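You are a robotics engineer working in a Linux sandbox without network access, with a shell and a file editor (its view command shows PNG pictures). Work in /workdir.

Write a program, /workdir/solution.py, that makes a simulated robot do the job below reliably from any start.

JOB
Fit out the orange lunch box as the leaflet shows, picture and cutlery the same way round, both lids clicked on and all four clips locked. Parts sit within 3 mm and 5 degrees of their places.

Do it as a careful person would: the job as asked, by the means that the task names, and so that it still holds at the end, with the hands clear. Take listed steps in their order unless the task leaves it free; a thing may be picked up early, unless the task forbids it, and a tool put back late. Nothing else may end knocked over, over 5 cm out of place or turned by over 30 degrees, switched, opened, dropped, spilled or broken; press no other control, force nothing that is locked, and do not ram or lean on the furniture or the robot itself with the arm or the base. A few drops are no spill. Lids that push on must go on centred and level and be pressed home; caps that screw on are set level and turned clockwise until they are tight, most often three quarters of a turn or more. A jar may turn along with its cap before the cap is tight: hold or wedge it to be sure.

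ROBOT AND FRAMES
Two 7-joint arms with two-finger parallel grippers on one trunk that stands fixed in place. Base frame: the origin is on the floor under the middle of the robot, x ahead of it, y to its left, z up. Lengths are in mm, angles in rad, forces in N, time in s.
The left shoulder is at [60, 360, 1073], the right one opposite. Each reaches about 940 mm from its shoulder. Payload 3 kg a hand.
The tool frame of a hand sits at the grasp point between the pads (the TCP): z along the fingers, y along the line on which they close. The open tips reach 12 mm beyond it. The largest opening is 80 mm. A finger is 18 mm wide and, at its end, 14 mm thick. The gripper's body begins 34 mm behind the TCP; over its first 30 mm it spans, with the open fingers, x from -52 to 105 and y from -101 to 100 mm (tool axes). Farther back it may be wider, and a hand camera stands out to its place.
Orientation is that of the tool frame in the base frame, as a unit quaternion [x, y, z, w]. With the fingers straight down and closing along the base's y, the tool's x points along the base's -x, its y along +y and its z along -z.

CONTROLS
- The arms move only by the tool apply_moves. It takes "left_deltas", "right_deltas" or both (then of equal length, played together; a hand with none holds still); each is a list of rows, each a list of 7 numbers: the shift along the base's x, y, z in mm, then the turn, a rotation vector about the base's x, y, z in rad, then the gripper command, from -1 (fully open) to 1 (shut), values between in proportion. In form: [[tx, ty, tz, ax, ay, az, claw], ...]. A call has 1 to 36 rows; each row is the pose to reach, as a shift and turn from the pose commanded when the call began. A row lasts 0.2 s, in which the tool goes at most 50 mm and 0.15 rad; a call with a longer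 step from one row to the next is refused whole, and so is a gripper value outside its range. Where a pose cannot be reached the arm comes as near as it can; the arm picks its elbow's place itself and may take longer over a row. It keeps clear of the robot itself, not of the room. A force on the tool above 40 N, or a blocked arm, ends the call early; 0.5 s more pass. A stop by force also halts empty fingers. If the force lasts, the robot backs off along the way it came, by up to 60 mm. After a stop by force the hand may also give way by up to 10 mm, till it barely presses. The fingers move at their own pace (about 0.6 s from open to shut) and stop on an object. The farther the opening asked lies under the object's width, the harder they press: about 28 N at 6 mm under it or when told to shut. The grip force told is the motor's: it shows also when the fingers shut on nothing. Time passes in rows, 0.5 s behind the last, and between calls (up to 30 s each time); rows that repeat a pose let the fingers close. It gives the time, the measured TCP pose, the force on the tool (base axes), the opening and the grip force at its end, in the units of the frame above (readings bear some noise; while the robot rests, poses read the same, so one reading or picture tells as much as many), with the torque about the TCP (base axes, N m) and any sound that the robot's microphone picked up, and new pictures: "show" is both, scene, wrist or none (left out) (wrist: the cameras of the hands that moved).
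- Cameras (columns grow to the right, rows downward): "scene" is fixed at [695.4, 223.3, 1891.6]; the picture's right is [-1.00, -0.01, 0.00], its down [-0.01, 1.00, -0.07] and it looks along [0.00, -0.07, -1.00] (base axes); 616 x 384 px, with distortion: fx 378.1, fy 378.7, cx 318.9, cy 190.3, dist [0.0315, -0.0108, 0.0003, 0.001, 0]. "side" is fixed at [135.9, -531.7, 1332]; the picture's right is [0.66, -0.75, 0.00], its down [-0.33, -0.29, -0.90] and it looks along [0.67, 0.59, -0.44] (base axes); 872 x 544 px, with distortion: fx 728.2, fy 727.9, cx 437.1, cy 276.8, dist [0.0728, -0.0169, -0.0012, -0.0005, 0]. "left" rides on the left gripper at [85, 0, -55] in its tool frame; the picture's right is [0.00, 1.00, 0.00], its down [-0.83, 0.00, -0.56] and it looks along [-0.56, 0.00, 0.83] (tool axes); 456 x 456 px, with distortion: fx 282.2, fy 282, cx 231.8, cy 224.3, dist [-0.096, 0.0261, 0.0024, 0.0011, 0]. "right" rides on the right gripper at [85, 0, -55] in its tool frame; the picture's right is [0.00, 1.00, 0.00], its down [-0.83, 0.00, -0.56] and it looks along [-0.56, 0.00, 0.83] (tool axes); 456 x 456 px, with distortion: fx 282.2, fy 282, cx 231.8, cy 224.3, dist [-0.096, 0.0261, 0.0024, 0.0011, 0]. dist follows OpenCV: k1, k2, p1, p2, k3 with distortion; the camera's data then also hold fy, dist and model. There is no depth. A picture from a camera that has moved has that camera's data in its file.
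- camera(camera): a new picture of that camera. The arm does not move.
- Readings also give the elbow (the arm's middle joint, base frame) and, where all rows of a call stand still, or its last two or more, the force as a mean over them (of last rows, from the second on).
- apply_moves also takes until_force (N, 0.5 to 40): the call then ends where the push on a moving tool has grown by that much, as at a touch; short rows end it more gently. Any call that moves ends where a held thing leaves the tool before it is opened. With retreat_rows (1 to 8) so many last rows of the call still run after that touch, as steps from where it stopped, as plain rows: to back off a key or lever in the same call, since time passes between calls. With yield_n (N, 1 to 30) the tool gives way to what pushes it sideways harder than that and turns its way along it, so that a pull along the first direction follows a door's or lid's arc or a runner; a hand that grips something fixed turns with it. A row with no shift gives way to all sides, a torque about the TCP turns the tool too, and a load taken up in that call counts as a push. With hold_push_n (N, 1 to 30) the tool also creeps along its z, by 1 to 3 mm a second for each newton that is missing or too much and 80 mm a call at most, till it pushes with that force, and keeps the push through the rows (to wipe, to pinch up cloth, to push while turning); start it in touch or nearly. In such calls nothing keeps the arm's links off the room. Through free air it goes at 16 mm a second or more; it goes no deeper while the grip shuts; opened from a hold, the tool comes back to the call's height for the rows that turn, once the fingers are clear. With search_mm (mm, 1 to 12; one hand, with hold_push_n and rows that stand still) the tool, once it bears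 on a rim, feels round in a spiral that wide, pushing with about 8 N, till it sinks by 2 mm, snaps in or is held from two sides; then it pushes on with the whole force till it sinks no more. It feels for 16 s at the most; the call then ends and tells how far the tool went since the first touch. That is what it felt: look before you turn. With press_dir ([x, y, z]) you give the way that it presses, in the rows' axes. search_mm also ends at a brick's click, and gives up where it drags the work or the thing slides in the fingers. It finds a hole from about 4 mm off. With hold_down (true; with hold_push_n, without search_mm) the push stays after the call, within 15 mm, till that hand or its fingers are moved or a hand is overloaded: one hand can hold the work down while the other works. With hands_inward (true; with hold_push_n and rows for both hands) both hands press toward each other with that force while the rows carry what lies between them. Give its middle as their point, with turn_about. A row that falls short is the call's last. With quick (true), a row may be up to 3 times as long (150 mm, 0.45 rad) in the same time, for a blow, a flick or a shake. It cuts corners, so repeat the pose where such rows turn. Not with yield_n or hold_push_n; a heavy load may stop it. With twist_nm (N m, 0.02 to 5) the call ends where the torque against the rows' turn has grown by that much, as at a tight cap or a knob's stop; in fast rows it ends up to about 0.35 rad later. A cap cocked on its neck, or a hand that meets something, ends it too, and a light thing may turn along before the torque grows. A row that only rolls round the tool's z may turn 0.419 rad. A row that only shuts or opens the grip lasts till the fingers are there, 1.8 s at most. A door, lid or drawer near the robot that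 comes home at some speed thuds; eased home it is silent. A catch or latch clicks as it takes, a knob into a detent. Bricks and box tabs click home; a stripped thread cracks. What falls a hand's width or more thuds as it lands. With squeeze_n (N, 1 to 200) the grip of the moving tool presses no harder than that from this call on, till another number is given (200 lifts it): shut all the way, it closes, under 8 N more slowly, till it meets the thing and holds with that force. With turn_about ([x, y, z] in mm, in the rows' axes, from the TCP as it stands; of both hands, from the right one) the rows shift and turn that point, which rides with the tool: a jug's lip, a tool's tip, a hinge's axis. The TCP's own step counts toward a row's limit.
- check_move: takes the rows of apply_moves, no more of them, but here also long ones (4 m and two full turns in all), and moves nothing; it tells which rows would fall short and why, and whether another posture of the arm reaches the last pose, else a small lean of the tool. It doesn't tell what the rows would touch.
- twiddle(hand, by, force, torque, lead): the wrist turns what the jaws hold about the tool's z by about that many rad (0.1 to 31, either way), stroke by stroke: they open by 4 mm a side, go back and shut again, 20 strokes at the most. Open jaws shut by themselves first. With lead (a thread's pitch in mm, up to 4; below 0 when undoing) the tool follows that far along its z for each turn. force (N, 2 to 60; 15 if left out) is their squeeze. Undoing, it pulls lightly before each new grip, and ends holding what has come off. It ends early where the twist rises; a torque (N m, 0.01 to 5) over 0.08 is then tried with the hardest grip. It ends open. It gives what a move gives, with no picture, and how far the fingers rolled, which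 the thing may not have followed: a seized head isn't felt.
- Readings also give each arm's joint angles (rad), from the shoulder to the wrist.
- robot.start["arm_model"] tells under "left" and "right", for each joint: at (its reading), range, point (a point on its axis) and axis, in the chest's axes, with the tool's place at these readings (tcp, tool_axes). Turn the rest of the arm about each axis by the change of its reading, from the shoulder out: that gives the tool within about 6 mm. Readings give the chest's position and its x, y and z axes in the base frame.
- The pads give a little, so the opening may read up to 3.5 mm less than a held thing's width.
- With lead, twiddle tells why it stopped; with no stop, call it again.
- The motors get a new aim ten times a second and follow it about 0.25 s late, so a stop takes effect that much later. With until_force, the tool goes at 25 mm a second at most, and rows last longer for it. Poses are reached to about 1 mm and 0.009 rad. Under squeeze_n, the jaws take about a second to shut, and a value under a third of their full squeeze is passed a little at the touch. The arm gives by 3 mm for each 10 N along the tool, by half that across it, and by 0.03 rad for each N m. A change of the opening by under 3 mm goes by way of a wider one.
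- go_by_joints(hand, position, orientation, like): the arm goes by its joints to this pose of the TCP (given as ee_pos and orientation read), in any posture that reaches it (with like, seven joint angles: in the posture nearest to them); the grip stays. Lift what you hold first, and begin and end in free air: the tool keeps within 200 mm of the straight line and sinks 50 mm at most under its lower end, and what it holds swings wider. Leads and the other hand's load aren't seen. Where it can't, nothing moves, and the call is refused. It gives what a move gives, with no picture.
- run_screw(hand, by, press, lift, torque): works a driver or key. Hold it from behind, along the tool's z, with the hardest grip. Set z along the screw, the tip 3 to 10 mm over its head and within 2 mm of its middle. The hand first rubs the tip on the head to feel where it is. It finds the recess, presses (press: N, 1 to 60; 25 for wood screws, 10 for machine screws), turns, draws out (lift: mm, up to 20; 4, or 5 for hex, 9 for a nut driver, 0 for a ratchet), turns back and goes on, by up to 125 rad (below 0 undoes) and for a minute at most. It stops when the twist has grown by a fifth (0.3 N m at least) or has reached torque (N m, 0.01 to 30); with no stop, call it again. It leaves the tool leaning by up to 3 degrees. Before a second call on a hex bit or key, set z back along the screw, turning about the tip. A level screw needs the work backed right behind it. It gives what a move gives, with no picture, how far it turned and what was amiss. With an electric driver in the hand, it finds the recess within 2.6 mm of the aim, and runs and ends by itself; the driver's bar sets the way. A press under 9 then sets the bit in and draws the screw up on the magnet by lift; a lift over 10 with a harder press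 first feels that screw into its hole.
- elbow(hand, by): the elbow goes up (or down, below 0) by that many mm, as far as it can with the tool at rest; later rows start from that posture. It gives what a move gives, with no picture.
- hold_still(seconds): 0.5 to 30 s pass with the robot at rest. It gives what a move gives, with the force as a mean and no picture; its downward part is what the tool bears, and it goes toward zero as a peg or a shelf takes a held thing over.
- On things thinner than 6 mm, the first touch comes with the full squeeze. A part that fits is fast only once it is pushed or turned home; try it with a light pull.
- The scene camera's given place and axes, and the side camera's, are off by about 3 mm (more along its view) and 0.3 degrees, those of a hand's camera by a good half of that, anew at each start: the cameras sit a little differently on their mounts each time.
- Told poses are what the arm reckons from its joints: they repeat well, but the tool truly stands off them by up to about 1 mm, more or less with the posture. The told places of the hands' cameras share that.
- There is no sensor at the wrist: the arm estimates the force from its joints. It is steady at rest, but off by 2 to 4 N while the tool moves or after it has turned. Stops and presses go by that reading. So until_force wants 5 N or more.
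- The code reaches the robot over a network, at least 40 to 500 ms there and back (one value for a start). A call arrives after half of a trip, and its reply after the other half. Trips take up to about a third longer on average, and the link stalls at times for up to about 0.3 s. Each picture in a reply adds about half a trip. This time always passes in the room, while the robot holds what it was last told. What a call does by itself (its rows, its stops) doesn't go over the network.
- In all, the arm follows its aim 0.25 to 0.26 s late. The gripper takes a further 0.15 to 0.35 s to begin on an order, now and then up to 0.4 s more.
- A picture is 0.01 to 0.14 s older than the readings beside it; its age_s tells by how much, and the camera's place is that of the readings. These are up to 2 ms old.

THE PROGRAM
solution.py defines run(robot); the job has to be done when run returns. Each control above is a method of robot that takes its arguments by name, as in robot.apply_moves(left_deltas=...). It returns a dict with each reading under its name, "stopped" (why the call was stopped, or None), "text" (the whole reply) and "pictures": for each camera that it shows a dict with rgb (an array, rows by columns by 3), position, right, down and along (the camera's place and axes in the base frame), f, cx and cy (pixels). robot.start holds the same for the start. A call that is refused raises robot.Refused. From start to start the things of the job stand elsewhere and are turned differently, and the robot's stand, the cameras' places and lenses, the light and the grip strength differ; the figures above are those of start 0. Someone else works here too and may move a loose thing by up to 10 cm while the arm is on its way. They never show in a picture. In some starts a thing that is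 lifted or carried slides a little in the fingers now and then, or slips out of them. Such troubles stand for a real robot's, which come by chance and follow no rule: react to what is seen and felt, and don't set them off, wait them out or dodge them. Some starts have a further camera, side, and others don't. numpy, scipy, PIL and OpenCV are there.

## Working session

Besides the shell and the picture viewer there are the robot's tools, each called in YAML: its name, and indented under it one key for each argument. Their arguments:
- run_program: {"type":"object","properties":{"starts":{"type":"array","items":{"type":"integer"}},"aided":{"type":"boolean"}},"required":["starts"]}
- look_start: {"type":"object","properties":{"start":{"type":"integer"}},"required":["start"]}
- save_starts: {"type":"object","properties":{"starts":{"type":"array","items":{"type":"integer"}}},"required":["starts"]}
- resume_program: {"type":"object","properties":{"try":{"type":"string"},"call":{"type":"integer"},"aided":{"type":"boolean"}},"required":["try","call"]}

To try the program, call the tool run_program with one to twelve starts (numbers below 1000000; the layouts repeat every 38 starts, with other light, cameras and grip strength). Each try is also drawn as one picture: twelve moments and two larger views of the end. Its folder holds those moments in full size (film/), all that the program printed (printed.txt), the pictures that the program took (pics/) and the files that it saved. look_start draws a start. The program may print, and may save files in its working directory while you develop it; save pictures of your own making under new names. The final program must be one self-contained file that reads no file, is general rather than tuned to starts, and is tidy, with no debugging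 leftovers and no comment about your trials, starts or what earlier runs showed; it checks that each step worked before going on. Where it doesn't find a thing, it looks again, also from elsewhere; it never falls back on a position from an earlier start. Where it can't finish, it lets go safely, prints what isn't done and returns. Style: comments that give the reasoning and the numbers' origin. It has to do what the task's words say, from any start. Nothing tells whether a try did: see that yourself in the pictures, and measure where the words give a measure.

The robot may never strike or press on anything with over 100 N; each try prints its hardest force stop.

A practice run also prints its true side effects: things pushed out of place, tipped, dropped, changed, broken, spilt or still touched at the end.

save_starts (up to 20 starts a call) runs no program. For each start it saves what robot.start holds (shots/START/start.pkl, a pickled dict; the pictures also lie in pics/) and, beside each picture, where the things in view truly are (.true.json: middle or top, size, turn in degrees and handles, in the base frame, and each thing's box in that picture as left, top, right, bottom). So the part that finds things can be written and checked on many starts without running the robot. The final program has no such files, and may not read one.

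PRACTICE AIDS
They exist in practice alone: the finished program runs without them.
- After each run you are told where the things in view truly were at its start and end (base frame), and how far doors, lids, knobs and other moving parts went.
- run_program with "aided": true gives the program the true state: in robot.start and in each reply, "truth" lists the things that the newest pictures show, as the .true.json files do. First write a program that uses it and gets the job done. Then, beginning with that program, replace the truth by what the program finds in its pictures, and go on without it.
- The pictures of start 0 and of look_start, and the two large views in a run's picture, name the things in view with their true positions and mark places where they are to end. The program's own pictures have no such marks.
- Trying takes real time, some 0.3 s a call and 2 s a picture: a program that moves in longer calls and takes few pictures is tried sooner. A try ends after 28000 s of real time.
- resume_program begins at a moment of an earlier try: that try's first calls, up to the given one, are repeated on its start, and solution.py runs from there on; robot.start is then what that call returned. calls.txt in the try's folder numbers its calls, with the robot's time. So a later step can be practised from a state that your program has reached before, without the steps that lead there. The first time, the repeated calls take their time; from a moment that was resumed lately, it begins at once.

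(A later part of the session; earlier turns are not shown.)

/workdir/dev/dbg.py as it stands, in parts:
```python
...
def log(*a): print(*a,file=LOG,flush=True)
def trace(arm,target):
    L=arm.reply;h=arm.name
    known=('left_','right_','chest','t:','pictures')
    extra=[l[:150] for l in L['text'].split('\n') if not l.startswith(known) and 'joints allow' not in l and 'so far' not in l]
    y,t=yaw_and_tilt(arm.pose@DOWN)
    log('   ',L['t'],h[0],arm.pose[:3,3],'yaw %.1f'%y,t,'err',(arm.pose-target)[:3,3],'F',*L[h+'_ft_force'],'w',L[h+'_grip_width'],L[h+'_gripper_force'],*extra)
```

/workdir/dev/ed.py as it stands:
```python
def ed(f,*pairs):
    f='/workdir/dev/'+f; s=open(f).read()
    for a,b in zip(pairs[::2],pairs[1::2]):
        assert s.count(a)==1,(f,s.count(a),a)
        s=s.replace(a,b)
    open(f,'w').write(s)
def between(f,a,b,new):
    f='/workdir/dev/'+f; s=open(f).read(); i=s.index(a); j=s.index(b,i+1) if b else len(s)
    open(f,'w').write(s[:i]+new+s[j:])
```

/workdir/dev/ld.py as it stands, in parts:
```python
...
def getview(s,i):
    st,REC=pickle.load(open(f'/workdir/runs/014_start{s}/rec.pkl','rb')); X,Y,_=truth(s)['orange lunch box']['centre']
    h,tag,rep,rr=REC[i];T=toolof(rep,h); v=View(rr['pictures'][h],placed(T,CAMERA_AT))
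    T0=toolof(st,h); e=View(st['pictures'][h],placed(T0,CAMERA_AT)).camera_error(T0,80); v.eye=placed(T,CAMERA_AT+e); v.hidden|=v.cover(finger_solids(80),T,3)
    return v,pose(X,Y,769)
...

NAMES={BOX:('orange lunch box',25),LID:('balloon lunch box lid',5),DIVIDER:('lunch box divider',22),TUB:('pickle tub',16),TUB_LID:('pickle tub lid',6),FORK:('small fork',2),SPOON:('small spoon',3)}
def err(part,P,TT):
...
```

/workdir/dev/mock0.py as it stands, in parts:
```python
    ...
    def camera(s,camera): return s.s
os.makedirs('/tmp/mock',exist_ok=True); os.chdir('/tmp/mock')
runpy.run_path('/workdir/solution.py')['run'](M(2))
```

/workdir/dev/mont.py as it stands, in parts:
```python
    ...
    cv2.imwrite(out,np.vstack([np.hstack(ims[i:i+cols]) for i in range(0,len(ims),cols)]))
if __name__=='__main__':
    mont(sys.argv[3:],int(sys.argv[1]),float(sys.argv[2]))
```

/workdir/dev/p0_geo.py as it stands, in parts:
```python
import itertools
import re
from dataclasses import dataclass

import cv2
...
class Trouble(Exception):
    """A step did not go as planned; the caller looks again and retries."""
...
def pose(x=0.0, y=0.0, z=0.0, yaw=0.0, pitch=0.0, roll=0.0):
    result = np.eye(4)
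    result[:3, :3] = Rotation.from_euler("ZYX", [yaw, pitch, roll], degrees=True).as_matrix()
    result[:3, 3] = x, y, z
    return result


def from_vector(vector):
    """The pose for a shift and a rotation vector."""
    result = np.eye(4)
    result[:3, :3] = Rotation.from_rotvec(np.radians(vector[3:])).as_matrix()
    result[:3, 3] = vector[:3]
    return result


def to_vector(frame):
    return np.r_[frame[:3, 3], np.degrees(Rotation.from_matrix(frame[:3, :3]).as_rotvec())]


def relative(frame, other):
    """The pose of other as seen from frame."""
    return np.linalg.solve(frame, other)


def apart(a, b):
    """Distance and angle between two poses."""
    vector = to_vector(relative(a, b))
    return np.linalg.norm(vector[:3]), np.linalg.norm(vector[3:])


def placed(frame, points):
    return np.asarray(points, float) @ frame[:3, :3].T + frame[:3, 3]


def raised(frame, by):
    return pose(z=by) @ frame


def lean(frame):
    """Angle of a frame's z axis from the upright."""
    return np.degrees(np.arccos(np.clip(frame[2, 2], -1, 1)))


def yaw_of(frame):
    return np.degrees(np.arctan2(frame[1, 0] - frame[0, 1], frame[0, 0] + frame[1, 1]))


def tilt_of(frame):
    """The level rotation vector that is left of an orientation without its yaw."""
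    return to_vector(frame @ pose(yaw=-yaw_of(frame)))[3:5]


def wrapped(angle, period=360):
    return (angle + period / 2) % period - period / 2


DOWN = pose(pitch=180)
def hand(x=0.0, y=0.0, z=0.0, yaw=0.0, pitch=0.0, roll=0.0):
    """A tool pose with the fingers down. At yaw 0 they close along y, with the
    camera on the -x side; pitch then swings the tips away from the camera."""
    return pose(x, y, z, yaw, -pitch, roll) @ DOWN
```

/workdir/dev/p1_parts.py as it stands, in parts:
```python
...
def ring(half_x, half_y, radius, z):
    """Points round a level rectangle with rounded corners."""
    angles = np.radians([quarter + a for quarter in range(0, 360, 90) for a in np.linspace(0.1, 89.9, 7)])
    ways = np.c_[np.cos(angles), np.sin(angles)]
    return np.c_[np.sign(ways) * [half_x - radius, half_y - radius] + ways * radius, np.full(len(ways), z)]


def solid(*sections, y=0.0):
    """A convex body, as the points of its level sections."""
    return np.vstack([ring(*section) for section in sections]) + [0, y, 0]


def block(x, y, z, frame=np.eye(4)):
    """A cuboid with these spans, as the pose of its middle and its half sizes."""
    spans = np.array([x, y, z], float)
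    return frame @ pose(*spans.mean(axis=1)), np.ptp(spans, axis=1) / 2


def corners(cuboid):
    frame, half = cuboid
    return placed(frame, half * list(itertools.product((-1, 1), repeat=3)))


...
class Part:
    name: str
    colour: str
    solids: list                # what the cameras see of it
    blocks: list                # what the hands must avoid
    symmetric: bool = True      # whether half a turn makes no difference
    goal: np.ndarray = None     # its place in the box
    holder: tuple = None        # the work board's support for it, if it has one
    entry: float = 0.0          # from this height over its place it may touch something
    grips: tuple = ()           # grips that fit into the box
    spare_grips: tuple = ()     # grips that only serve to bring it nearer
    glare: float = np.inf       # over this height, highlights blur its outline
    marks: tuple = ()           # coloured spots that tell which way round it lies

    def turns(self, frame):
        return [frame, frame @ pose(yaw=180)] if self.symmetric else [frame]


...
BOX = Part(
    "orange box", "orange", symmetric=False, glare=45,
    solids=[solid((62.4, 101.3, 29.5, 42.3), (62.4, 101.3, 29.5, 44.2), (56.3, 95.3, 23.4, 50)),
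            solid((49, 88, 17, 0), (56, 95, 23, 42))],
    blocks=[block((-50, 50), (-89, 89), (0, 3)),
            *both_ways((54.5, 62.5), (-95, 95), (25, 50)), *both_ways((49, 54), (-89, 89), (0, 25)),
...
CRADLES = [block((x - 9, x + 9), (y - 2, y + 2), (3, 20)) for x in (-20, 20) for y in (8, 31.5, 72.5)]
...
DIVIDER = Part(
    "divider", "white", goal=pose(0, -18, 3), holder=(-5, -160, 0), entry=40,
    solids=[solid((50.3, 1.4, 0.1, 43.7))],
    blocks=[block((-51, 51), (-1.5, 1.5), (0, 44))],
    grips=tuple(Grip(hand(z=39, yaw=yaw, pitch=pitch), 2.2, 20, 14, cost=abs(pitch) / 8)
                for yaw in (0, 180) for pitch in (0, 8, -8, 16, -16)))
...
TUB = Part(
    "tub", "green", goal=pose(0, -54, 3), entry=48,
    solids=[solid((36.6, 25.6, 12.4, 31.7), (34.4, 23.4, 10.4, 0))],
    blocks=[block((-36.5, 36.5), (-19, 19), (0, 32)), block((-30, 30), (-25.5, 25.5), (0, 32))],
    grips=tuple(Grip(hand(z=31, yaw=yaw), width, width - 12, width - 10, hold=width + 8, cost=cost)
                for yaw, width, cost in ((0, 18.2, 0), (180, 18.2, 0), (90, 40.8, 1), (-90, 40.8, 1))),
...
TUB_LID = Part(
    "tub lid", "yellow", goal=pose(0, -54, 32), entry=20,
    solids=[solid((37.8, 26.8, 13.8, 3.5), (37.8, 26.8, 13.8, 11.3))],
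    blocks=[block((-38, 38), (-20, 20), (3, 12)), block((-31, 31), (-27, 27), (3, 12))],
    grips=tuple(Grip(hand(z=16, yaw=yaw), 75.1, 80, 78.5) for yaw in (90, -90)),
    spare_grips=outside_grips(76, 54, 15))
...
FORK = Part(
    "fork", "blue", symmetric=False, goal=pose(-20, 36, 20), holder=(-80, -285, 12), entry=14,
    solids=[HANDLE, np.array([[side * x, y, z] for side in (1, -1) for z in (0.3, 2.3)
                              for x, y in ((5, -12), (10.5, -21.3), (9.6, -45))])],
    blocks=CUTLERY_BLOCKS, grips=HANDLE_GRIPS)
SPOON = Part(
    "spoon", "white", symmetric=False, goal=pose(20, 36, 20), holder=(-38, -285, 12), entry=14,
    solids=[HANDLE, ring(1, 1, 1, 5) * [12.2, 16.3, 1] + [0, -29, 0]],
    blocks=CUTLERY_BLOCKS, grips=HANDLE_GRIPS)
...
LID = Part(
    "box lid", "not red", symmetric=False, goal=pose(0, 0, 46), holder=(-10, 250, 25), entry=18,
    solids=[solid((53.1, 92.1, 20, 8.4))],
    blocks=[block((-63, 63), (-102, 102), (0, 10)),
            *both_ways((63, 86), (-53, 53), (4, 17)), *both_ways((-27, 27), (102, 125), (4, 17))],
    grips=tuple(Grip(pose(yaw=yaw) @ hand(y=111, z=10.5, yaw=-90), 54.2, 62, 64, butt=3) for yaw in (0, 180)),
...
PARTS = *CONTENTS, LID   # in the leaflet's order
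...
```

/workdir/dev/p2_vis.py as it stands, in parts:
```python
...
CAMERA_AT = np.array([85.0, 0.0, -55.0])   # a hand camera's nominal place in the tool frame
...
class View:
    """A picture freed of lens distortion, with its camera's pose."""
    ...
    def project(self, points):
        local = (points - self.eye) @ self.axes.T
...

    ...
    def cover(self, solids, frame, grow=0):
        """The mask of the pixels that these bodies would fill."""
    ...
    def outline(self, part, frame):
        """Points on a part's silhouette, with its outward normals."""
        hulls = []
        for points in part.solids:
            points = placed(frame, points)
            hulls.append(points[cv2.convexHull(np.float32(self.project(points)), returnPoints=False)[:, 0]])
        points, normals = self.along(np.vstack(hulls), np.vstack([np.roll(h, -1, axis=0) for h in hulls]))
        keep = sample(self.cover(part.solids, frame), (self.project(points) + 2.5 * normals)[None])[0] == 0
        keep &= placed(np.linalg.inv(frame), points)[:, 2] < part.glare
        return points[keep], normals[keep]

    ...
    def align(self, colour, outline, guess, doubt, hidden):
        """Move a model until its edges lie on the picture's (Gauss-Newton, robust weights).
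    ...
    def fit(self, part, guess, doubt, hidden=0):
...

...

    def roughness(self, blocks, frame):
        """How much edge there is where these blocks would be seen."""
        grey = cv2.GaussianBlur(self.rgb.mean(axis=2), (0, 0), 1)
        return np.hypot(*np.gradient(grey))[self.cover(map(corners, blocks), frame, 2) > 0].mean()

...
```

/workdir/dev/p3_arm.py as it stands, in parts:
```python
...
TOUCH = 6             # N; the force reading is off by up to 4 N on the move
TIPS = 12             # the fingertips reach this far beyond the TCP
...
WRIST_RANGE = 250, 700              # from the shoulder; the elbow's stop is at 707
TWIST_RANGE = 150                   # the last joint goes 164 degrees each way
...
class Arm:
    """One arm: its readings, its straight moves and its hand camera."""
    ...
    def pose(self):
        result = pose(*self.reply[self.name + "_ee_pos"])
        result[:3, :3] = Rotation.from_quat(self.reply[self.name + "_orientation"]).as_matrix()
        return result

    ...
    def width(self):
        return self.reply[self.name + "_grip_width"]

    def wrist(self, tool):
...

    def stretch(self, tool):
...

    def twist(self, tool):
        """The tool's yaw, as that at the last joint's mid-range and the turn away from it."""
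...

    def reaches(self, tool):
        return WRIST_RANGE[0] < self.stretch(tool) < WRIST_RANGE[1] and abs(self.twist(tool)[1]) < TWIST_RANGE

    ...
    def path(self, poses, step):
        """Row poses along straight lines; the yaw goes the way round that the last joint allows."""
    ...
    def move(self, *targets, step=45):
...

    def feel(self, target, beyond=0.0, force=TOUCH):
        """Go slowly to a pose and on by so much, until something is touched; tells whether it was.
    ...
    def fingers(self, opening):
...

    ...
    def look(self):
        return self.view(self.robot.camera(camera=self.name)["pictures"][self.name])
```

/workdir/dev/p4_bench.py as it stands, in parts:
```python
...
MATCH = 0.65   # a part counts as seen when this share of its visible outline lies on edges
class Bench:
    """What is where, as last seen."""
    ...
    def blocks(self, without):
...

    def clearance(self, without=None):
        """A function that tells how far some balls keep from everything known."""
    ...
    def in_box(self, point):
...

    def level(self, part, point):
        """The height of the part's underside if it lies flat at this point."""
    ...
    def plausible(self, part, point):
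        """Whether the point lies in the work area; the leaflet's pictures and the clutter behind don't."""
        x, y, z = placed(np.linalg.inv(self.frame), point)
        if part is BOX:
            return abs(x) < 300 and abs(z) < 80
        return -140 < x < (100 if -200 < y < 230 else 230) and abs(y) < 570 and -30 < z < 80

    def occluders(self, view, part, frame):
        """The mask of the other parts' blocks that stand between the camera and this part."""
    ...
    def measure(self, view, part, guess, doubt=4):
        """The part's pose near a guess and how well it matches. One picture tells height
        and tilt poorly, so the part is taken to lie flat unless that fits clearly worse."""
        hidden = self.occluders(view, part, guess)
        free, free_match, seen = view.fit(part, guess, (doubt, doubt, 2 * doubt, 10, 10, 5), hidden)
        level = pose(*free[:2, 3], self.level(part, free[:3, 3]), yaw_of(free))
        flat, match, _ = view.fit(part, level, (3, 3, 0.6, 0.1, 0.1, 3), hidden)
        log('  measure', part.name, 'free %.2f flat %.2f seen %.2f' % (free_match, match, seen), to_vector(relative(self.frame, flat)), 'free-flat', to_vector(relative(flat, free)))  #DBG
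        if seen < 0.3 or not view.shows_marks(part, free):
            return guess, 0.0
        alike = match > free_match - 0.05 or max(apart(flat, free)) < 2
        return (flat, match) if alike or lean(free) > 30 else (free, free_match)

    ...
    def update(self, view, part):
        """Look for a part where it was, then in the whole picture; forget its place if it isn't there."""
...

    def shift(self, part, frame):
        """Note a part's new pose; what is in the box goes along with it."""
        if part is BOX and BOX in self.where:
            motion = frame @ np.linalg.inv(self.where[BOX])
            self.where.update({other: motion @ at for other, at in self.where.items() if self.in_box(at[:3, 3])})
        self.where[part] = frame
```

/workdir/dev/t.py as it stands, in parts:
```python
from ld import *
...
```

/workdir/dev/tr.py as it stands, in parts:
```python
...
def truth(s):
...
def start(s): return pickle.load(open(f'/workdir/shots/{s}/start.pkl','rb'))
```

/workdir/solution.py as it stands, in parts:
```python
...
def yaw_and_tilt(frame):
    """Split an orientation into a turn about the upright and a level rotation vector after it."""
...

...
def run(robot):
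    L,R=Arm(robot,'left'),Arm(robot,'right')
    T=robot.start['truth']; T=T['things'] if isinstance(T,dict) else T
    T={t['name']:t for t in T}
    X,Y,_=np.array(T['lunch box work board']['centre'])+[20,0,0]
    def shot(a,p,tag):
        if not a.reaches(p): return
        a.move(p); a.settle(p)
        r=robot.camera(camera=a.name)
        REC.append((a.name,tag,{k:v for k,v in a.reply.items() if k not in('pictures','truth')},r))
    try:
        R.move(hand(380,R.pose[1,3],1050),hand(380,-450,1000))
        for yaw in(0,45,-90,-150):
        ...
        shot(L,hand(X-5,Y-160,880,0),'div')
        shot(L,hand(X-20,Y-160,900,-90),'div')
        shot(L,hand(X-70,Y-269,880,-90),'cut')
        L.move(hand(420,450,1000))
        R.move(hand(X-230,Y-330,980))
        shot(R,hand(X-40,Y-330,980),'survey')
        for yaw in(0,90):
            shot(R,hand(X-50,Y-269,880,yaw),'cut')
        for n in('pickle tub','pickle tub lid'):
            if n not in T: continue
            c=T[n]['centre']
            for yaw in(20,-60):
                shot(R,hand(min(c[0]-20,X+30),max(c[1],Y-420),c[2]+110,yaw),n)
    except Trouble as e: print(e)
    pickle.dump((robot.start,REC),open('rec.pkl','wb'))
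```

```bash
cd /workdir/dev; python3 - <<'E'
from ed import *
ed('p2_vis.py','''        keep &= placed(np.linalg.inv(frame), points)[:, 2] < part.glare
''','''        if part.sharp:
            keep &= part.sharp(*(placed(np.linalg.inv(frame), p) for p in (points, self.eye)))
''')
ed('p1_parts.py','''    glare: float = np.inf       # over this height, highlights blur its outline
''','''    sharp: object = None        # (points, eye) -> which points of its outline to trust
''','''"orange", symmetric=False, glare=45,''','''"orange", symmetric=False,
    sharp=lambda points, eye: points[:, 2] < 45,   # the flange; highlights blur the rim above it''',
'''    solids=[solid((50.3, 1.4, 0.1, 43.7))],
''','''    solids=[solid((50.3, 1.4, 0.1, 43.7))],
    sharp=lambda points, eye: points[:, 0] * np.sign(eye[0]) < 49,   # the near end runs on down the end face
''')
ed('dbg.py','y,t=yaw_and_tilt(arm.pose@DOWN)','y,t=yaw_of(arm.pose@DOWN),tilt_of(arm.pose@DOWN); w=arm.wrist(arm.pose)-arm.shoulder; e=np.array(L[h+"_elbow"])-arm.shoulder; dev=(w[0]*e[1]-w[1]*e[0])/np.hypot(*w[:2])',"arm.pose[:3,3],'yaw","arm.pose[:3,3]-ORIGIN,'e%d'%dev,'yaw",'REC=[]','ORIGIN=np.zeros(3)')
E
python3 t.py | grep divider
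cat > p5_job.py <<'E'
# ----------------------------------------------------------------------- job

HOVER = 80       # from here a part is in the middle of the hand camera's picture
CARRY = 70       # a carried part's underside over the board: 20 mm over the box's rim
TRIES = 6        # at each step

# Where a clip is wiped shut: shut fingers go down with their side 8 mm outside its hinge.
CLIPS = {"near clip": (-82, 0), "far clip": (82, 0), "right clip": (0, -126), "left clip": (0, 126)}

# Free places on the board, within both arms' reach, for handing a part over.
HAND_OVER = [(x, y) for x in (-75, -60, -88) for y in (-180, -165, -195, -150)]


@dataclass
class Held:
    part: Part
    grip: Grip
    pose: np.ndarray   # the part's pose in the tool frame


class Job:
    def __init__(self, robot):
        self.robot = robot
        self.heard = []
        self.arms = [Arm(robot, name, self.heard) for name in ("left", "right")]
        self.arm = self.arms[0]   # the one at work; the other rests
        self.bench = Bench(pose(700, 0, 770))   # until the box is seen: a bench in front of the robot
        self.held = None
        self.placed = set()       # parts seen in their places
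        self.clicked = set()      # lids and clips heard to take
        self.failures = Counter()

    # ---- moving

    def room(self, without=None):
        """A function that tells how far a hand, with its load, keeps from everything else."""
        gap = self.bench.clearance(without)

        def at(arm, tool, opening):
            balls = arm.balls(tool, opening)
            if self.held:
                load = placed(tool @ self.held.pose, np.vstack([corners(b) for b in self.held.part.blocks]))
                balls = np.r_[balls, np.c_[load, np.zeros(len(load))]]
            return gap(balls)
        return at

    def routes(self, start, target):
        """Straight; else over the top; else with the hand turned in the open, in front of the box."""
        yield [target]
        for extra in (0, 50, 120):
            top = max(start[2, 3], target[2, 3]) + extra
            up, down = (raised(end, top - end[2, 3]) for end in (start, target))
            yield [up, down, target]
            for x, y in ((-60, -200), (-220, -300), (-220, -100)):
                gate = [*placed(self.bench.frame, (x, y, 0))[:2], top]
                yield [up, *(pose(*gate - end[:3, 3]) @ end for end in (up, down)), down, target]

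    def travel(self, target, opening=None):
        """Take the working hand to a pose by a way that keeps 8 mm clear, or as clear as its ends are."""
        arm, room = self.arm, self.room()
        width = arm.width if opening is None else max(arm.width, opening)
        need = min(9, room(arm, arm.aim, width), room(arm, target, width)) - 1
        for route in self.routes(arm.aim, target):
            if all(arm.reaches(row, slack=5) and room(arm, row, width) > need
                   for row in arm.path([arm.aim, *route], 12)):
                arm.opening = arm.opening if opening is None else opening
                return arm.move(*route, step=30 if self.held else 45)
        raise Trouble(f"no free way for the {arm.name} arm")

    def use(self, arm):
        if arm is not self.arm:
            self.travel(self.arm.rest)
            self.arm = arm

    # ---- looking

    def look_at(self, point, height):
        """A picture of a point, from about that far over it, by whichever hand gets there."""
        room = self.room()
        for back in (0, 40, 80, 120, 170):
            for arm in sorted(self.arms, key=lambda other: other is not self.arm):
                way = (arm.shoulder - point) * [1, 1, 0]
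                for yaw, aside in itertools.product((0, -30, 30), (0, 50, 100)):
                    tool = hand(*point + back * way / np.linalg.norm(way) + [0, aside, height + back / 2], yaw)
                    if arm.reaches(tool) and room(arm, tool, 80) > 10:
                        self.use(arm)
                        self.travel(tool, 80)
                        return arm.look()
        return None

    def first_views(self):
        """The pictures at the start; then new ones with the arms drawn back, and from along the bench."""
        pictures = self.robot.start["pictures"]
        yield from [arm.view(pictures[arm.name]) for arm in self.arms]
        yield View(pictures["scene"])
        for arm in self.arms:
            arm.move(hand(arm.rest[0, 3], *arm.aim[1:3, 3]))
        yield View(self.robot.camera(camera="scene")["pictures"]["scene"])
        for y in (400, 200, 50):
            self.arm.move(hand(550, y, 1080))
            yield self.arm.look()

    def find_box(self):
        bench = self.bench
        if not any(bench.update(view, BOX) for view in self.first_views()):
            raise Trouble("the orange box is nowhere to be seen")
        for near in (False, True):
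            box = bench.where[BOX]
            bench.frame = bench.where[BOX] = pose(*box[:3, 3], wrapped(yaw_of(box), 180))
            if not near:
                self.arm = self.arms[1]
                self.use(self.arms[0])
                view = self.look_at(box[:3, 3], 170)
                bench.where[BOX], match, _ = view.fit(BOX, bench.frame, (10, 10, 10, 0.3, 0.3, 5))
                if match < MATCH:
                    raise Trouble("the orange box is not where it seemed to be")
        # Its outline is the same both ways round; the cradles tell the cutlery end.
        turned = bench.frame @ pose(yaw=180)
        log('roughness', view.roughness(CRADLES, turned), view.roughness(CRADLES, bench.frame), to_vector(bench.frame)); ORIGIN[:] = bench.frame[:3, 3]  #DBG
        if view.roughness(CRADLES, turned) > 1.5 * view.roughness(CRADLES, bench.frame):
            bench.where[BOX] = turned
        # The board's holders are the first places to look; no part is gripped unseen.
        bench.where.update({part: bench.frame @ pose(*part.holder) for part in PARTS if part.holder})

    def search(self, needed):
        """Look over the work area, spot by spot, until every part's place is known."""
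        bench = self.bench
        spots = [(20, -330), (0, -160), (0, 0), (90, -330), (0, -450), (-70, -300), (0, 250), (110, -450), (0, 420)]
        for spot, height in [(spot, height) for height in (190, 110) for spot in spots]:
            missing = [part for part in PARTS if part not in bench.where]
            if not missing or (height < 190 and needed not in missing):
                break
            view = self.look_at(placed(bench.frame, (*spot, 0)), height)
            for part in missing if view else ():
                bench.update(view, part)
        if needed not in bench.where:
            raise Trouble(f"the {needed.name} is nowhere to be seen")

    def goal(self, part):
        """Where a part belongs. The tub lid goes where the tub is, and then they go together."""
        if part is TUB_LID and TUB_LID not in self.clicked:
            return self.bench.where[TUB] @ relative(TUB.goal, TUB_LID.goal)
        return self.bench.where[BOX] @ part.goal

    def inspect(self, latest=None):
        """Look into the box and note which parts are in their places. The job allows 3 mm
        and 5 degrees; part of that is kept for the camera's error, and more for the latest part."""
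        bench = self.bench
        view = self.look_at(bench.where.get(BOX, bench.frame)[:3, 3], 160)
        if not bench.update(view, BOX):
            raise Trouble("the box is out of sight")
        for part in reversed(PARTS):
            covered = part is TUB and TUB_LID in bench.where and bench.in_box(bench.where[TUB_LID][:3, 3])
            if covered and TUB_LID in self.clicked:
                bench.where[TUB] = bench.where[TUB_LID] @ relative(TUB_LID.goal, TUB.goal)
            if covered or part not in bench.where or not bench.in_box(bench.where[part][:3, 3]):
                continue
            self.placed.discard(part)
            if bench.update(view, part):
                off, turned = min((apart(goal, bench.where[part]) for goal in part.turns(self.goal(part))),
                                  key=lambda errors: errors[1])
                log('INSPECT', part.name, '%.1f mm %.1f deg' % (off, turned), to_vector(relative(self.goal(part), bench.where[part])))  #DBG
                if off < (1.6 if part is latest else 2.3) and turned < 3.5:
                    self.placed.add(part)
                if part is LID:
                    break

    # ---- taking and putting

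    def effort(self, arm, grip, frame, opening, room):
        """How awkward it is to hold a part at this pose; infinite where it can't be done."""
        tool = frame @ grip.tool
        poses = tool, tool @ pose(z=-HOVER), raised(tool, CARRY)
        if not all(map(arm.reaches, poses)):
            return np.inf
        gap = min(room(arm, at, opening) for at in poses)
        if gap < -1.2:   # about what the places are known to
            return np.inf
        return (grip.cost + max(0, arm.stretch(tool) - 660) / 15 + max(0, 1 - gap)
                + abs(arm.twist(tool)[1]) / 100 + 3 * self.failures[arm, grip])

    def plan(self, part):
        """The arm and grip to take a part with, and where to set it down if they can't put it in."""
        at, room = self.bench.where[part], self.room(part)

        def best(frame, ways):
            return min(((self.effort(arm, grip, frame, grip.enter, room) + more, arm, grip)
                        for more, arm, grip in ways), key=lambda way: way[0], default=(np.inf, None, None))

        ways_in = [(effort, arm, grip) for arm in self.arms for grip in part.grips
                   if (effort := min(self.effort(arm, grip, goal, grip.leave, room) + (arm is not self.arm) / 2
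                                     for goal in part.turns(self.goal(part)))) < np.inf]
        effort, arm, grip = best(at, ways_in)
        if effort < np.inf:
            return arm, grip, None
        spots = [self.bench.frame @ pose(x, y, yaw=yaw) for x, y in HAND_OVER for yaw in range(0, 360, 30)]
        gap = self.bench.clearance(part)
        body = np.vstack([corners(cuboid) for cuboid in part.blocks]) + [0, 0, 6]
        spots = [(effort, spot) for spot in spots if gap(np.c_[placed(spot, body), np.full(len(body), 4)]) > 0
                 and (effort := best(spot, ways_in)[0]) < np.inf]
        ways_out = [(self.effort(arm, grip, at, grip.enter, room), arm, grip)
                    for arm in self.arms for grip in part.spare_grips + part.grips]
        for effort, arm, grip in sorted(ways_out, key=lambda way: way[0]):
            if effort == np.inf or not spots:
                break
            effort, spot = min(((self.effort(arm, grip, spot, grip.leave, room) + more, spot) for more, spot in spots),
                               key=lambda entry: entry[0])
            if effort < np.inf:
                return arm, grip, spot
        raise Trouble(f"neither hand can take the {part.name} as it lies")

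    def take(self, part):
        """Pick a part up; gives the spot to hand it over at, or None if it can go straight in."""
        bench = self.bench
        for _ in range(5):   # it may have been moved while the arm was on its way
            self.search(part)
            arm, grip, spot = self.plan(part)
            expected = bench.where[part]
            log('PLAN', part.name, arm.name, to_vector(grip.tool @ DOWN), None if spot is None else to_vector(relative(bench.frame, spot)))  #DBG
            self.use(arm)
            self.travel(expected @ grip.tool @ pose(z=-HOVER), grip.enter)
            if bench.update(arm.look(), part) and max(apart(expected, bench.where[part])) < 6:
                if self.effort(arm, grip, bench.where[part], grip.enter, self.room(part)) < np.inf:
                    break
        else:
            raise Trouble(f"no good look at the {part.name}")

        tool = bench.where[part] @ grip.tool
        beside = tool @ pose(x=grip.butt)
        arm.move(beside @ pose(z=-24))
        if arm.feel(beside):
            if relative(beside, arm.pose)[2, 3] < -2:
                raise Trouble(f"the fingers met something over the {part.name}")
            tool = tool @ pose(z=relative(tool, arm.pose)[2, 3] - 0.7)   # off the surface it lies on
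            arm.move(tool)
        if grip.butt:
            arm.move(tool @ pose(x=-1.5), step=2)
        arm.fingers(grip.hold)
        if abs(arm.width - grip.width) > 2:
            self.failures[arm, grip] += 1
            width = arm.width
            arm.fingers(grip.enter)
            raise Trouble(f"the grip on the {part.name} reads {width} mm instead of {grip.width}")
        self.held = Held(part, grip, relative(arm.pose, bench.where.pop(part)))
        self.placed.discard(part)
        arm.move(raised(arm.aim, 20), step=7)
        arm.move(raised(arm.aim, CARRY - 15), step=25)
        return spot

    def check_load(self, view):
        """Measure how the part sits in the hand. It can slide along the pads and swing
        between them, but they fix it across."""
        held, tool = self.held, self.arm.pose
        if abs(self.arm.width - held.grip.width) > 2:
            raise Trouble(f"the {held.part.name} has slipped")
        frame, match, seen = view.align(held.part.colour, lambda at: view.outline(held.part, at @ held.pose),
                                        tool, (2, 1, 1.5, 0.7, 3, 1), view.hidden)
        log('  in hand', held.part.name, '%.2f seen %.2f' % (match, seen), to_vector(relative(tool, frame)), 'off nominal', to_vector(relative(tool, frame) @ held.pose @ held.grip.tool))  #DBG
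        if match < MATCH:
            raise Trouble(f"the {held.part.name} doesn't sit in the hand as it should")
        held.pose = relative(tool, frame) @ held.pose
        view.hidden |= view.cover(map(corners, held.part.blocks), tool @ held.pose, 3)

    def holding_at(self, frames):
        """The easiest tool pose that holds the load at one of these poses."""
        tools = [frame @ np.linalg.inv(self.held.pose) for frame in frames]
        return min(tools, key=lambda tool: (not self.arm.reaches(tool), abs(self.arm.twist(tool)[1])))

    def let_go(self):
        arm, held = self.arm, self.held
        self.bench.where[held.part] = arm.pose @ held.pose
        self.held = None
        arm.fingers(held.grip.leave)
        arm.move(arm.aim @ pose(x=held.grip.butt, z=-5), arm.aim @ pose(x=held.grip.butt, z=-45), step=15)

    def hand_over(self, spot):
        """Set the load down where the other hand, or a better grip, can take it."""
        arm = self.arm
        self.travel(raised(self.holding_at([spot]), CARRY))
        self.check_load(arm.look())
        target = self.holding_at([spot])
        arm.move(raised(target, 12), step=25)
        arm.feel(target, beyond=4)
        self.let_go()

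    def put_in(self):
        """Lower the load into its place, aiming by one picture that shows both."""
        arm, bench, part = self.arm, self.bench, self.held.part
        closed_tub = part is TUB_LID and part in self.clicked
        for _ in range(4):
            expected = self.holding_at(part.turns(self.goal(part)))
            self.travel(raised(expected, CARRY))
            view = arm.look()
            self.check_load(view)
            for base in (BOX, TUB) if part is TUB_LID and not closed_tub else (BOX,):
                if not bench.confirm(view, base):
                    raise Trouble(f"the {base.name} is not where it was")
            target = self.holding_at(part.turns(self.goal(part)))
            arm.move(raised(target, TUB.entry if closed_tub else part.entry), step=20)
            self.heard.clear()
            arm.feel(target, beyond=4)
            short = arm.pose[2, 3] - target[2, 3]
            log('PUT', part.name, 'short %.1f' % short, (arm.pose - target)[:2, 3], self.heard)  #DBG
            self.note_snap(part)
            if short < 1.8 or part in self.clicked:
                break
            arm.move(raised(arm.aim, CARRY - short), step=15)
        self.let_go()

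    # ---- lids and clips

    def note_snap(self, lid):
        """A lid snaps as it takes and pops as it comes off again."""
        for sound in self.heard:
            if sound == "snap":
                self.clicked.add(lid)
            elif sound == "pop":
                self.clicked.discard(lid)

    def fingertips_to(self, frame):
        """Bring shut fingers to stand 20 mm over a pose; gives the tool pose there."""
        tools = [(arm, frame @ hand(yaw=yaw)) for arm in self.arms for yaw in (0, 180)]
        arm, tool = min(tools, key=lambda way: (not way[0].reaches(way[1]), way[0] is not self.arm,
                                                abs(way[0].twist(way[1])[1])))
        self.use(arm)
        self.travel(raised(tool, 20), 0)
        if arm.width > 1:
            arm.fingers(0)
        self.heard.clear()
        return tool

    def press_home(self, lid):
        top = np.vstack([corners(cuboid) for cuboid in lid.blocks[:1]])[:, 2].max()
        tool = self.fingertips_to(self.goal(lid) @ pose(z=top + TIPS))
        for force in (TOUCH, 12, 20):
            self.arm.feel(raised(tool, 2), beyond=5 + force / 2, force=force)
            log('PRESS', lid.name, 'short %.1f' % (self.arm.pose - tool)[2, 3], self.heard)  #DBG
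            self.arm.move(raised(tool, 12), step=6)
            self.note_snap(lid)
            if lid in self.clicked:
                return

    def lock(self, clip):
        lid = self.bench.where[LID]
        tool = self.fingertips_to(lid @ pose(*CLIPS[clip], 20))
        self.arm.feel(raised(tool, -17), force=12)
        self.arm.move(raised(tool, 25), step=12)
        log('CLIP', clip, self.heard)  #DBG
        self.note_snap(LID)
        if "click" in self.heard:
            self.clicked.add(clip)

    # ---- the whole job

    def to_do(self):
        """What is not done yet, in the leaflet's order."""
        steps = [part for part in PARTS
                 if part not in self.placed or (part in (TUB_LID, LID) and part not in self.clicked)]
        return steps + [clip for clip in CLIPS if clip not in self.clicked]

    def do(self, step):
        if step in CLIPS:
            self.lock(step)
            if not self.to_do():
                self.inspect()
            return
        for _ in range(3):
            spot = self.take(step)
            if spot is None:
                self.put_in()
                break
            self.hand_over(spot)
        else:
            raise Trouble(f"no grip on the {step.name} fits into the box")
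        if step in (TUB_LID, LID):
            self.press_home(step)
        self.inspect(latest=step)

    def recover(self):
        """After trouble: put down what is held and get the hand into the open."""
        arm = self.arm
        if self.held and abs(arm.width - self.held.grip.width) > 2:
            self.held = None
        if self.held:
            self.travel(raised(self.holding_at([self.bench.frame @ pose(*HAND_OVER[0])]), CARRY))
            arm.feel(raised(arm.aim, -CARRY), beyond=6)
            self.let_go()
        arm.move(raised(arm.aim, max(5, self.bench.frame[2, 3] + 110 - arm.aim[2, 3])), step=15)

    def run(self):
        self.find_box()
        tries = Counter()
        while self.to_do() and tries[step := self.to_do()[0]] < TRIES:
            tries[step] += 1
            log('STEP', getattr(step, 'name', step))  #DBG
            try:
                self.do(step)
            except (Trouble, self.robot.Refused) as trouble:
                print(f"{getattr(step, 'name', step)}: {trouble}")
                log('TROUBLE', trouble)  #DBG
                self.recover()


def run(robot):
    job = Job(robot)
    for stage in (job.run, job.recover, lambda: job.travel(job.arm.rest)):
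        try:
            stage()
        except (Trouble, robot.Refused) as trouble:
            print(trouble)
    left = [getattr(step, "name", step) for step in job.to_do()]
    print("Not done: " + ", ".join(left) if left else "The lunch box is fitted out and locked.")
E
python3 - <<'E'
from ed import *
ed('p0_geo.py','import re\n','import re\nfrom collections import Counter\n')
ed('p3_arm.py','''    def reaches(self, tool):
        return WRIST_RANGE[0] < self.stretch(tool) < WRIST_RANGE[1] and abs(self.twist(tool)[1]) < TWIST_RANGE''','''    def reaches(self, tool, slack=0):
        return (WRIST_RANGE[0] - slack < self.stretch(tool) < WRIST_RANGE[1] + slack
                and abs(self.twist(tool)[1]) < TWIST_RANGE + slack)''',
'''        return self.view(self.robot.camera(camera=self.name)["pictures"][self.name])''','''        reply = self.robot.camera(camera=self.name)
        shot(self, reply)  #DBG
        return self.view(reply["pictures"][self.name])''')
ed('p4_bench.py','''    def shift(self''','''    def confirm(self, view, part):
        """Touch up a well-known pose from a picture that shows only some of the part."""
        before = self.where[part]
        frame, match, seen = view.fit(part, before, (1, 1, 0.4, 0.1, 0.1, 0.7), self.occluders(view, part, before))
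        log('  confirm', part.name, '%.2f seen %.2f' % (match, seen), to_vector(relative(before, frame)))  #DBG
        if match > MATCH:
            self.shift(part, frame)
        return match > MATCH

    def shift(self''')
E
cat >> dbg.py <<'E'
SHOTS=[]
def shot(arm,r):
    SHOTS.append((arm.name,arm.pose,arm.width,list(arm.camera_errors),ORIGIN.copy())); pickle.dump(SHOTS,open('shots.pkl','wb'))
    T=r.get('truth') or []; T=T['things'] if isinstance(T,dict) else T
    keep={'lunch box divider':'div','pickle tub':'tub','pickle tub lid':'tlid','small fork':'fork','small spoon':'spoon','balloon lunch box lid':'lid','orange lunch box':'box'}
    log('  LOOK',len(SHOTS)-1,*['| %s %d %d %d y%d t%d'%(keep[t['name']],*t['centre'],t['yaw']+90,t.get('tilt',0)) for t in T if t['name'] in keep])
E
cat > build.py <<'E'
import sys
d='/workdir/dev/'; final='final' in sys.argv
s=open(d+'head.py').read()+open(d+'p0_geo.py').read()+('' if final else open(d+'dbg.py').read())+''.join(open(d+f+'.py').read() for f in('p1_parts','p2_vis','p3_arm','p4_bench','p5_job'))
if final: s=''.join(l for l in s.splitlines(True) if '#DBG' not in l)
open('/workdir/solution.py','w').write(s); print(len(s.splitlines()),'lines')
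E
cat > head.py <<'E'
"""Fit out the orange lunch box as its leaflet shows."""

E
python3 build.py
cat > mock.py <<'E'
"""Kinematic stand-in with flat-shaded pictures, for finding slips in the logic."""
import runpy,sys,os,time,numpy as np,cv2
from tr import *
os.makedirs('/tmp/mock',exist_ok=True); os.chdir('/tmp/mock')
globals().update({k:v for k,v in runpy.run_path('/workdir/solution.py').items() if not k.startswith('__')})
NAMES={BOX:('orange lunch box',25),LID:('balloon lunch box lid',5),DIVIDER:('lunch box divider',22),TUB:('pickle tub',16),TUB_LID:('pickle tub lid',6),FORK:('small fork',2),SPOON:('small spoon',3)}
COL={BOX:(200,110,20),LID:(170,200,210),DIVIDER:(210,200,195),TUB:(40,130,40),TUB_LID:(210,180,20),FORK:(40,100,190),SPOON:(210,200,195)}
A0=np.array([[0,1,0],[-.8265,0,-.5629],[-.5629,0,.8265]])
def truepose(n):
    TT=truth(n); b=np.array(TT['lunch box work board']['centre'])+[20,0,-10]; B=pose(*b); W={BOX:B}
    for p in PARTS:
        if p.holder: W[p]=B@pose(*p.holder); continue
        t=TT[NAMES[p][0]]; c=np.array(t['centre'])-b; tl=t['tilt']
        v=[tl,0,0] if abs(c[1]+380)<abs(c[0]-85) else [0,tl,0]
        W[p]=from_vector(np.r_[t['centre'],v])@pose(yaw=t['yaw']+90)@pose(z=-NAMES[p][1])
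    return W
class M:
    class Refused(Exception): pass
    def __init__(s,n,hook=None):
        s.s=dict(start(n)); s.W=truepose(n); s.B=s.W[BOX].copy(); s.held={}; s.calls=0; s.pics=0; s.hook=hook; s.snap=set(); s.clips=set()
        s.T={h:pose(*s.s[h+'_ee_pos'])@DOWN for h in('left','right')}; s.w={h:80. for h in s.T}
        s.fixed={c:p for c,p in s.s['pictures'].items() if c not in s.T}
        s.start=dict(s.s,pictures={c:s.pic(c) for c in s.s['pictures']})
    def pic(s,c):
        if c in s.T:
            T=s.T[c]; A=A0@T[:3,:3].T; p=dict(position=placed(T,CAMERA_AT+[1,-1,1.5]),right=A[0],down=A[1],along=A[2],f=282,cx=228,cy=228,rgb=np.zeros((456,456,3),np.uint8))
        else: p=dict(s.fixed[c],dist=[0]*5)
        v=View(p); H,W=p['rgb'].shape[:2]; im=np.full((H*3,W*3,3),(90,75,60),np.uint8)
        def fill(pts,F,col):
            P=placed(F,pts); z=(P-v.eye)@v.axes[2]-15
            if z.min()<0: P=np.array([a+(b-a)*za/(za-zb) for a,za in zip(P,z) for b,zb in zip(P,z) if za>0>zb]+list(P[z>0]))
            if len(P)>2: cv2.fillConvexPoly(im,cv2.convexHull(np.int32(np.round((v.project(P)-20+.5)*3-.5))),col)
        fill(corners(block((-125,85),(-380,380),(-1,0))),s.B,(100,105,108))
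        for part in sorted(s.W,key=lambda q:-1e9 if q is BOX else placed(s.W[q],np.vstack(q.solids))[:,2].max()):
            F=s.W[part]
            if part is LID:
                for k,b in zip([None,'far clip','near clip','left clip','right clip'],part.blocks):
                    if k not in s.clips: fill(corners(b),F,(200,30,25))
            if part is DIVIDER: fill(solid((50.3,1.4,.1,43.7),(45,1.4,.1,0)),F,(140,135,130) if lean(F)<45 else COL[part])
            for so in part.solids: fill(so,F,COL[part])
            if part is BOX:
                for b in CRADLES: fill(corners(b),F,(150,75,10))
            for col,pt in part.marks: fill(ring(12,12,12,0)+pt,F,dict(red=(200,30,25),green=(40,130,40))[col])
        if c in s.T:
            w=s.w[c]/2
            for sg in(1,-1):
                fill(corners(block((-9,9),sorted((sg*(w+9.3),sg*(w+14))),(-20,10))),T,(170,170,170)); fill(corners(block((-9,9),sorted((sg*w,sg*(w+9.3))),(-4.1,10))),T,(30,30,30))
        im=cv2.GaussianBlur(cv2.resize(im,(W,H),interpolation=cv2.INTER_AREA),(0,0),.6)
        return dict(p,rgb=im)
    def camera(s,camera): s.pics+=1; return dict(pictures={camera:s.pic(camera)},text='',stopped=None)
    def floor(s,part,F):
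        b=Bench(s.B); b.where[BOX]=s.W[BOX]; return b.level(part,F[:3,3])
    def elbow(s,hand,by): return dict(s.s)
    def apply_moves(s,until_force=None,**k):
        s.calls+=1; s.s=dict(s.s,stopped=None,text='')
        for h in s.T:
            r=k.get(h+'_deltas')
            if r is None: continue
            r=np.array([[0]*7]+r); assert len(r)<=37,len(r); assert abs(r[:,6]).max()<=1
            d=np.diff(r,axis=0); assert np.linalg.norm(d[:,:3],axis=1).max()<=50 and np.linalg.norm(d[:,3:6],axis=1).max()<=.15
            T0=s.T[h]
            for row in r[1:]:
                T=from_vector(np.r_[0,0,0,np.degrees(row[3:6])])@T0; T[:3,3]=T0[:3,3]+row[:3]; s.T[h]=T; s.s['t']+=.2
                if h in s.held:
                    part,g,rel=s.held[h]; s.W[part]=T@rel
                    if part is TUB_LID and part in s.snap: s.W[TUB]=s.W[part]@pose(z=-29)
                    if until_force and placed(s.W[part],np.vstack([corners(b) for b in part.blocks]+[np.zeros((1,3))]))[:,2].min()<s.floor(part,s.W[part]): s.s['stopped']='touch'; break
                elif until_force and s.w[h]<1:
                    for part,top in((LID,10),(TUB_LID,12)):
                        x,y,z=relative(s.W[part],T)[:3,3]
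                        if np.hypot(x,y)<10 and z<top+12: s.s['stopped']='touch'; s.s['text']='heard: snap'; s.snap.add(part)
                    x,y,z=relative(s.W[LID],T)[:3,3]
                    for n,c in CLIPS.items():
                        if np.hypot(x-c[0],y-c[1])<3 and z<6 and n not in s.clips: s.clips.add(n); s.s['text']='heard: click'
                    if s.s['stopped']: break
            want=40-40*r[-1,6]
            if h in s.held:
                part,g,rel=s.held[h]
                if (want>g.width)!=(g.hold>g.width):
                    del s.held[h]; F=s.W[part]
                    if lean(F)<20 and not any(v[0] is part for v in s.held.values()): s.W[part]=pose(*F[:2,3],s.floor(part,F),yaw_of(F))
            else:
                for part in PARTS:
                    for g in part.grips+part.spare_grips:
                        if abs(g.hold-want)<.1 and abs(s.w[h]-g.enter)<.1 and max(apart(s.W[part]@g.tool,T))<4.5: s.held[h]=part,g,relative(T,s.W[part])
            s.w[h]=s.held[h][1].width if h in s.held else want
            if s.hook: s.hook(s,h)
            s.s[h+'_ee_pos']=T[:3,3].tolist(); s.s[h+'_orientation']=Rotation.from_matrix(T[:3,:3]).as_quat().tolist(); s.s[h+'_grip_width']=s.w[h]
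        return s.s
    def report(s):
        return ' '.join('%s %.1f'%(p.name,apart(s.W[BOX]@p.goal,s.W[p])[0]) for p in PARTS)+' calls %d pics %d'%(s.calls,s.pics)
if __name__=='__main__':
    for n in map(int,sys.argv[1:]):
        t=time.time(); m=M(n); run(m); print(n,m.report(),'%.0f s'%(time.time()-t))
E
python3 mock.py 23 2>&1 | tail -20
```

```text
divider 11 [-1.6 -0.4  0.1 -0.1  0. ] [0.5 0.2 0.1 0.1 0. ] q 0.96 0.98
divider 12 [-2.1 -0.3  0.2 -0.1  0. ] [0.5 0.3 0.1 0.1 0. ] q 0.97 0.98
divider 13 [-1.5  0.4  0.1 -0.   0. ] [0.4 0.5 0.  0.1 0. ] q 0.97 0.98
divider 15 [ 0.9  0.1  0.  -0.1  0. ] [2.3 0.3 0.  0.2 0. ] q 0.92 0.97
1139 lines
       [  0. ,   0. ,   1. ,  12.5],
       [  0. ,   0. ,   0. ,   1. ]]), array([50. ,  2.5, 12.5])), (array([[  1. ,   0. ,   0. , -20. ],
       [  0. ,   1. ,   0. ,   8. ],
       [  0. ,   0. ,   1. ,  11.5],
       [  0. ,   0. ,   0. ,   1. ]]), array([9. , 2. , 8.5])), (array([[  1. ,   0. ,   0. , -20. ],
       [  0. ,   1. ,   0. ,  31.5],
       [  0. ,   0. ,   1. ,  11.5],
       [  0. ,   0. ,   0. ,   1. ]]), array([9. , 2. , 8.5])), (array([[  1. ,   0. ,   0. , -20. ],
       [  0. ,   1. ,   0. ,  72.5],
       [  0. ,   0. ,   1. ,  11.5],
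       [  0. ,   0. ,   0. ,   1. ]]), array([9. , 2. , 8.5])), (array([[ 1. ,  0. ,  0. , 20. ],
       [ 0. ,  1. ,  0. ,  8. ],
       [ 0. ,  0. ,  1. , 11.5],
       [ 0. ,  0. ,  0. ,  1. ]]), array([9. , 2. , 8.5])), (array([[ 1. ,  0. ,  0. , 20. ],
       [ 0. ,  1. ,  0. , 31.5],
       [ 0. ,  0. ,  1. , 11.5],
       [ 0. ,  0. ,  0. ,  1. ]]), array([9. , 2. , 8.5])), (array([[ 1. ,  0. ,  0. , 20. ],
       [ 0. ,  1. ,  0. , 72.5],
       [ 0. ,  0. ,  1. , 11.5],
       [ 0. ,  0. ,  0. ,  1. ]]), array([9. , 2. , 8.5]))], symmetric=False, goal=None, holder=None, entry=0.0, grips=(), spare_grips=(), sharp=<function <lambda> at 0x7fa332ff51c0>, marks=())
```

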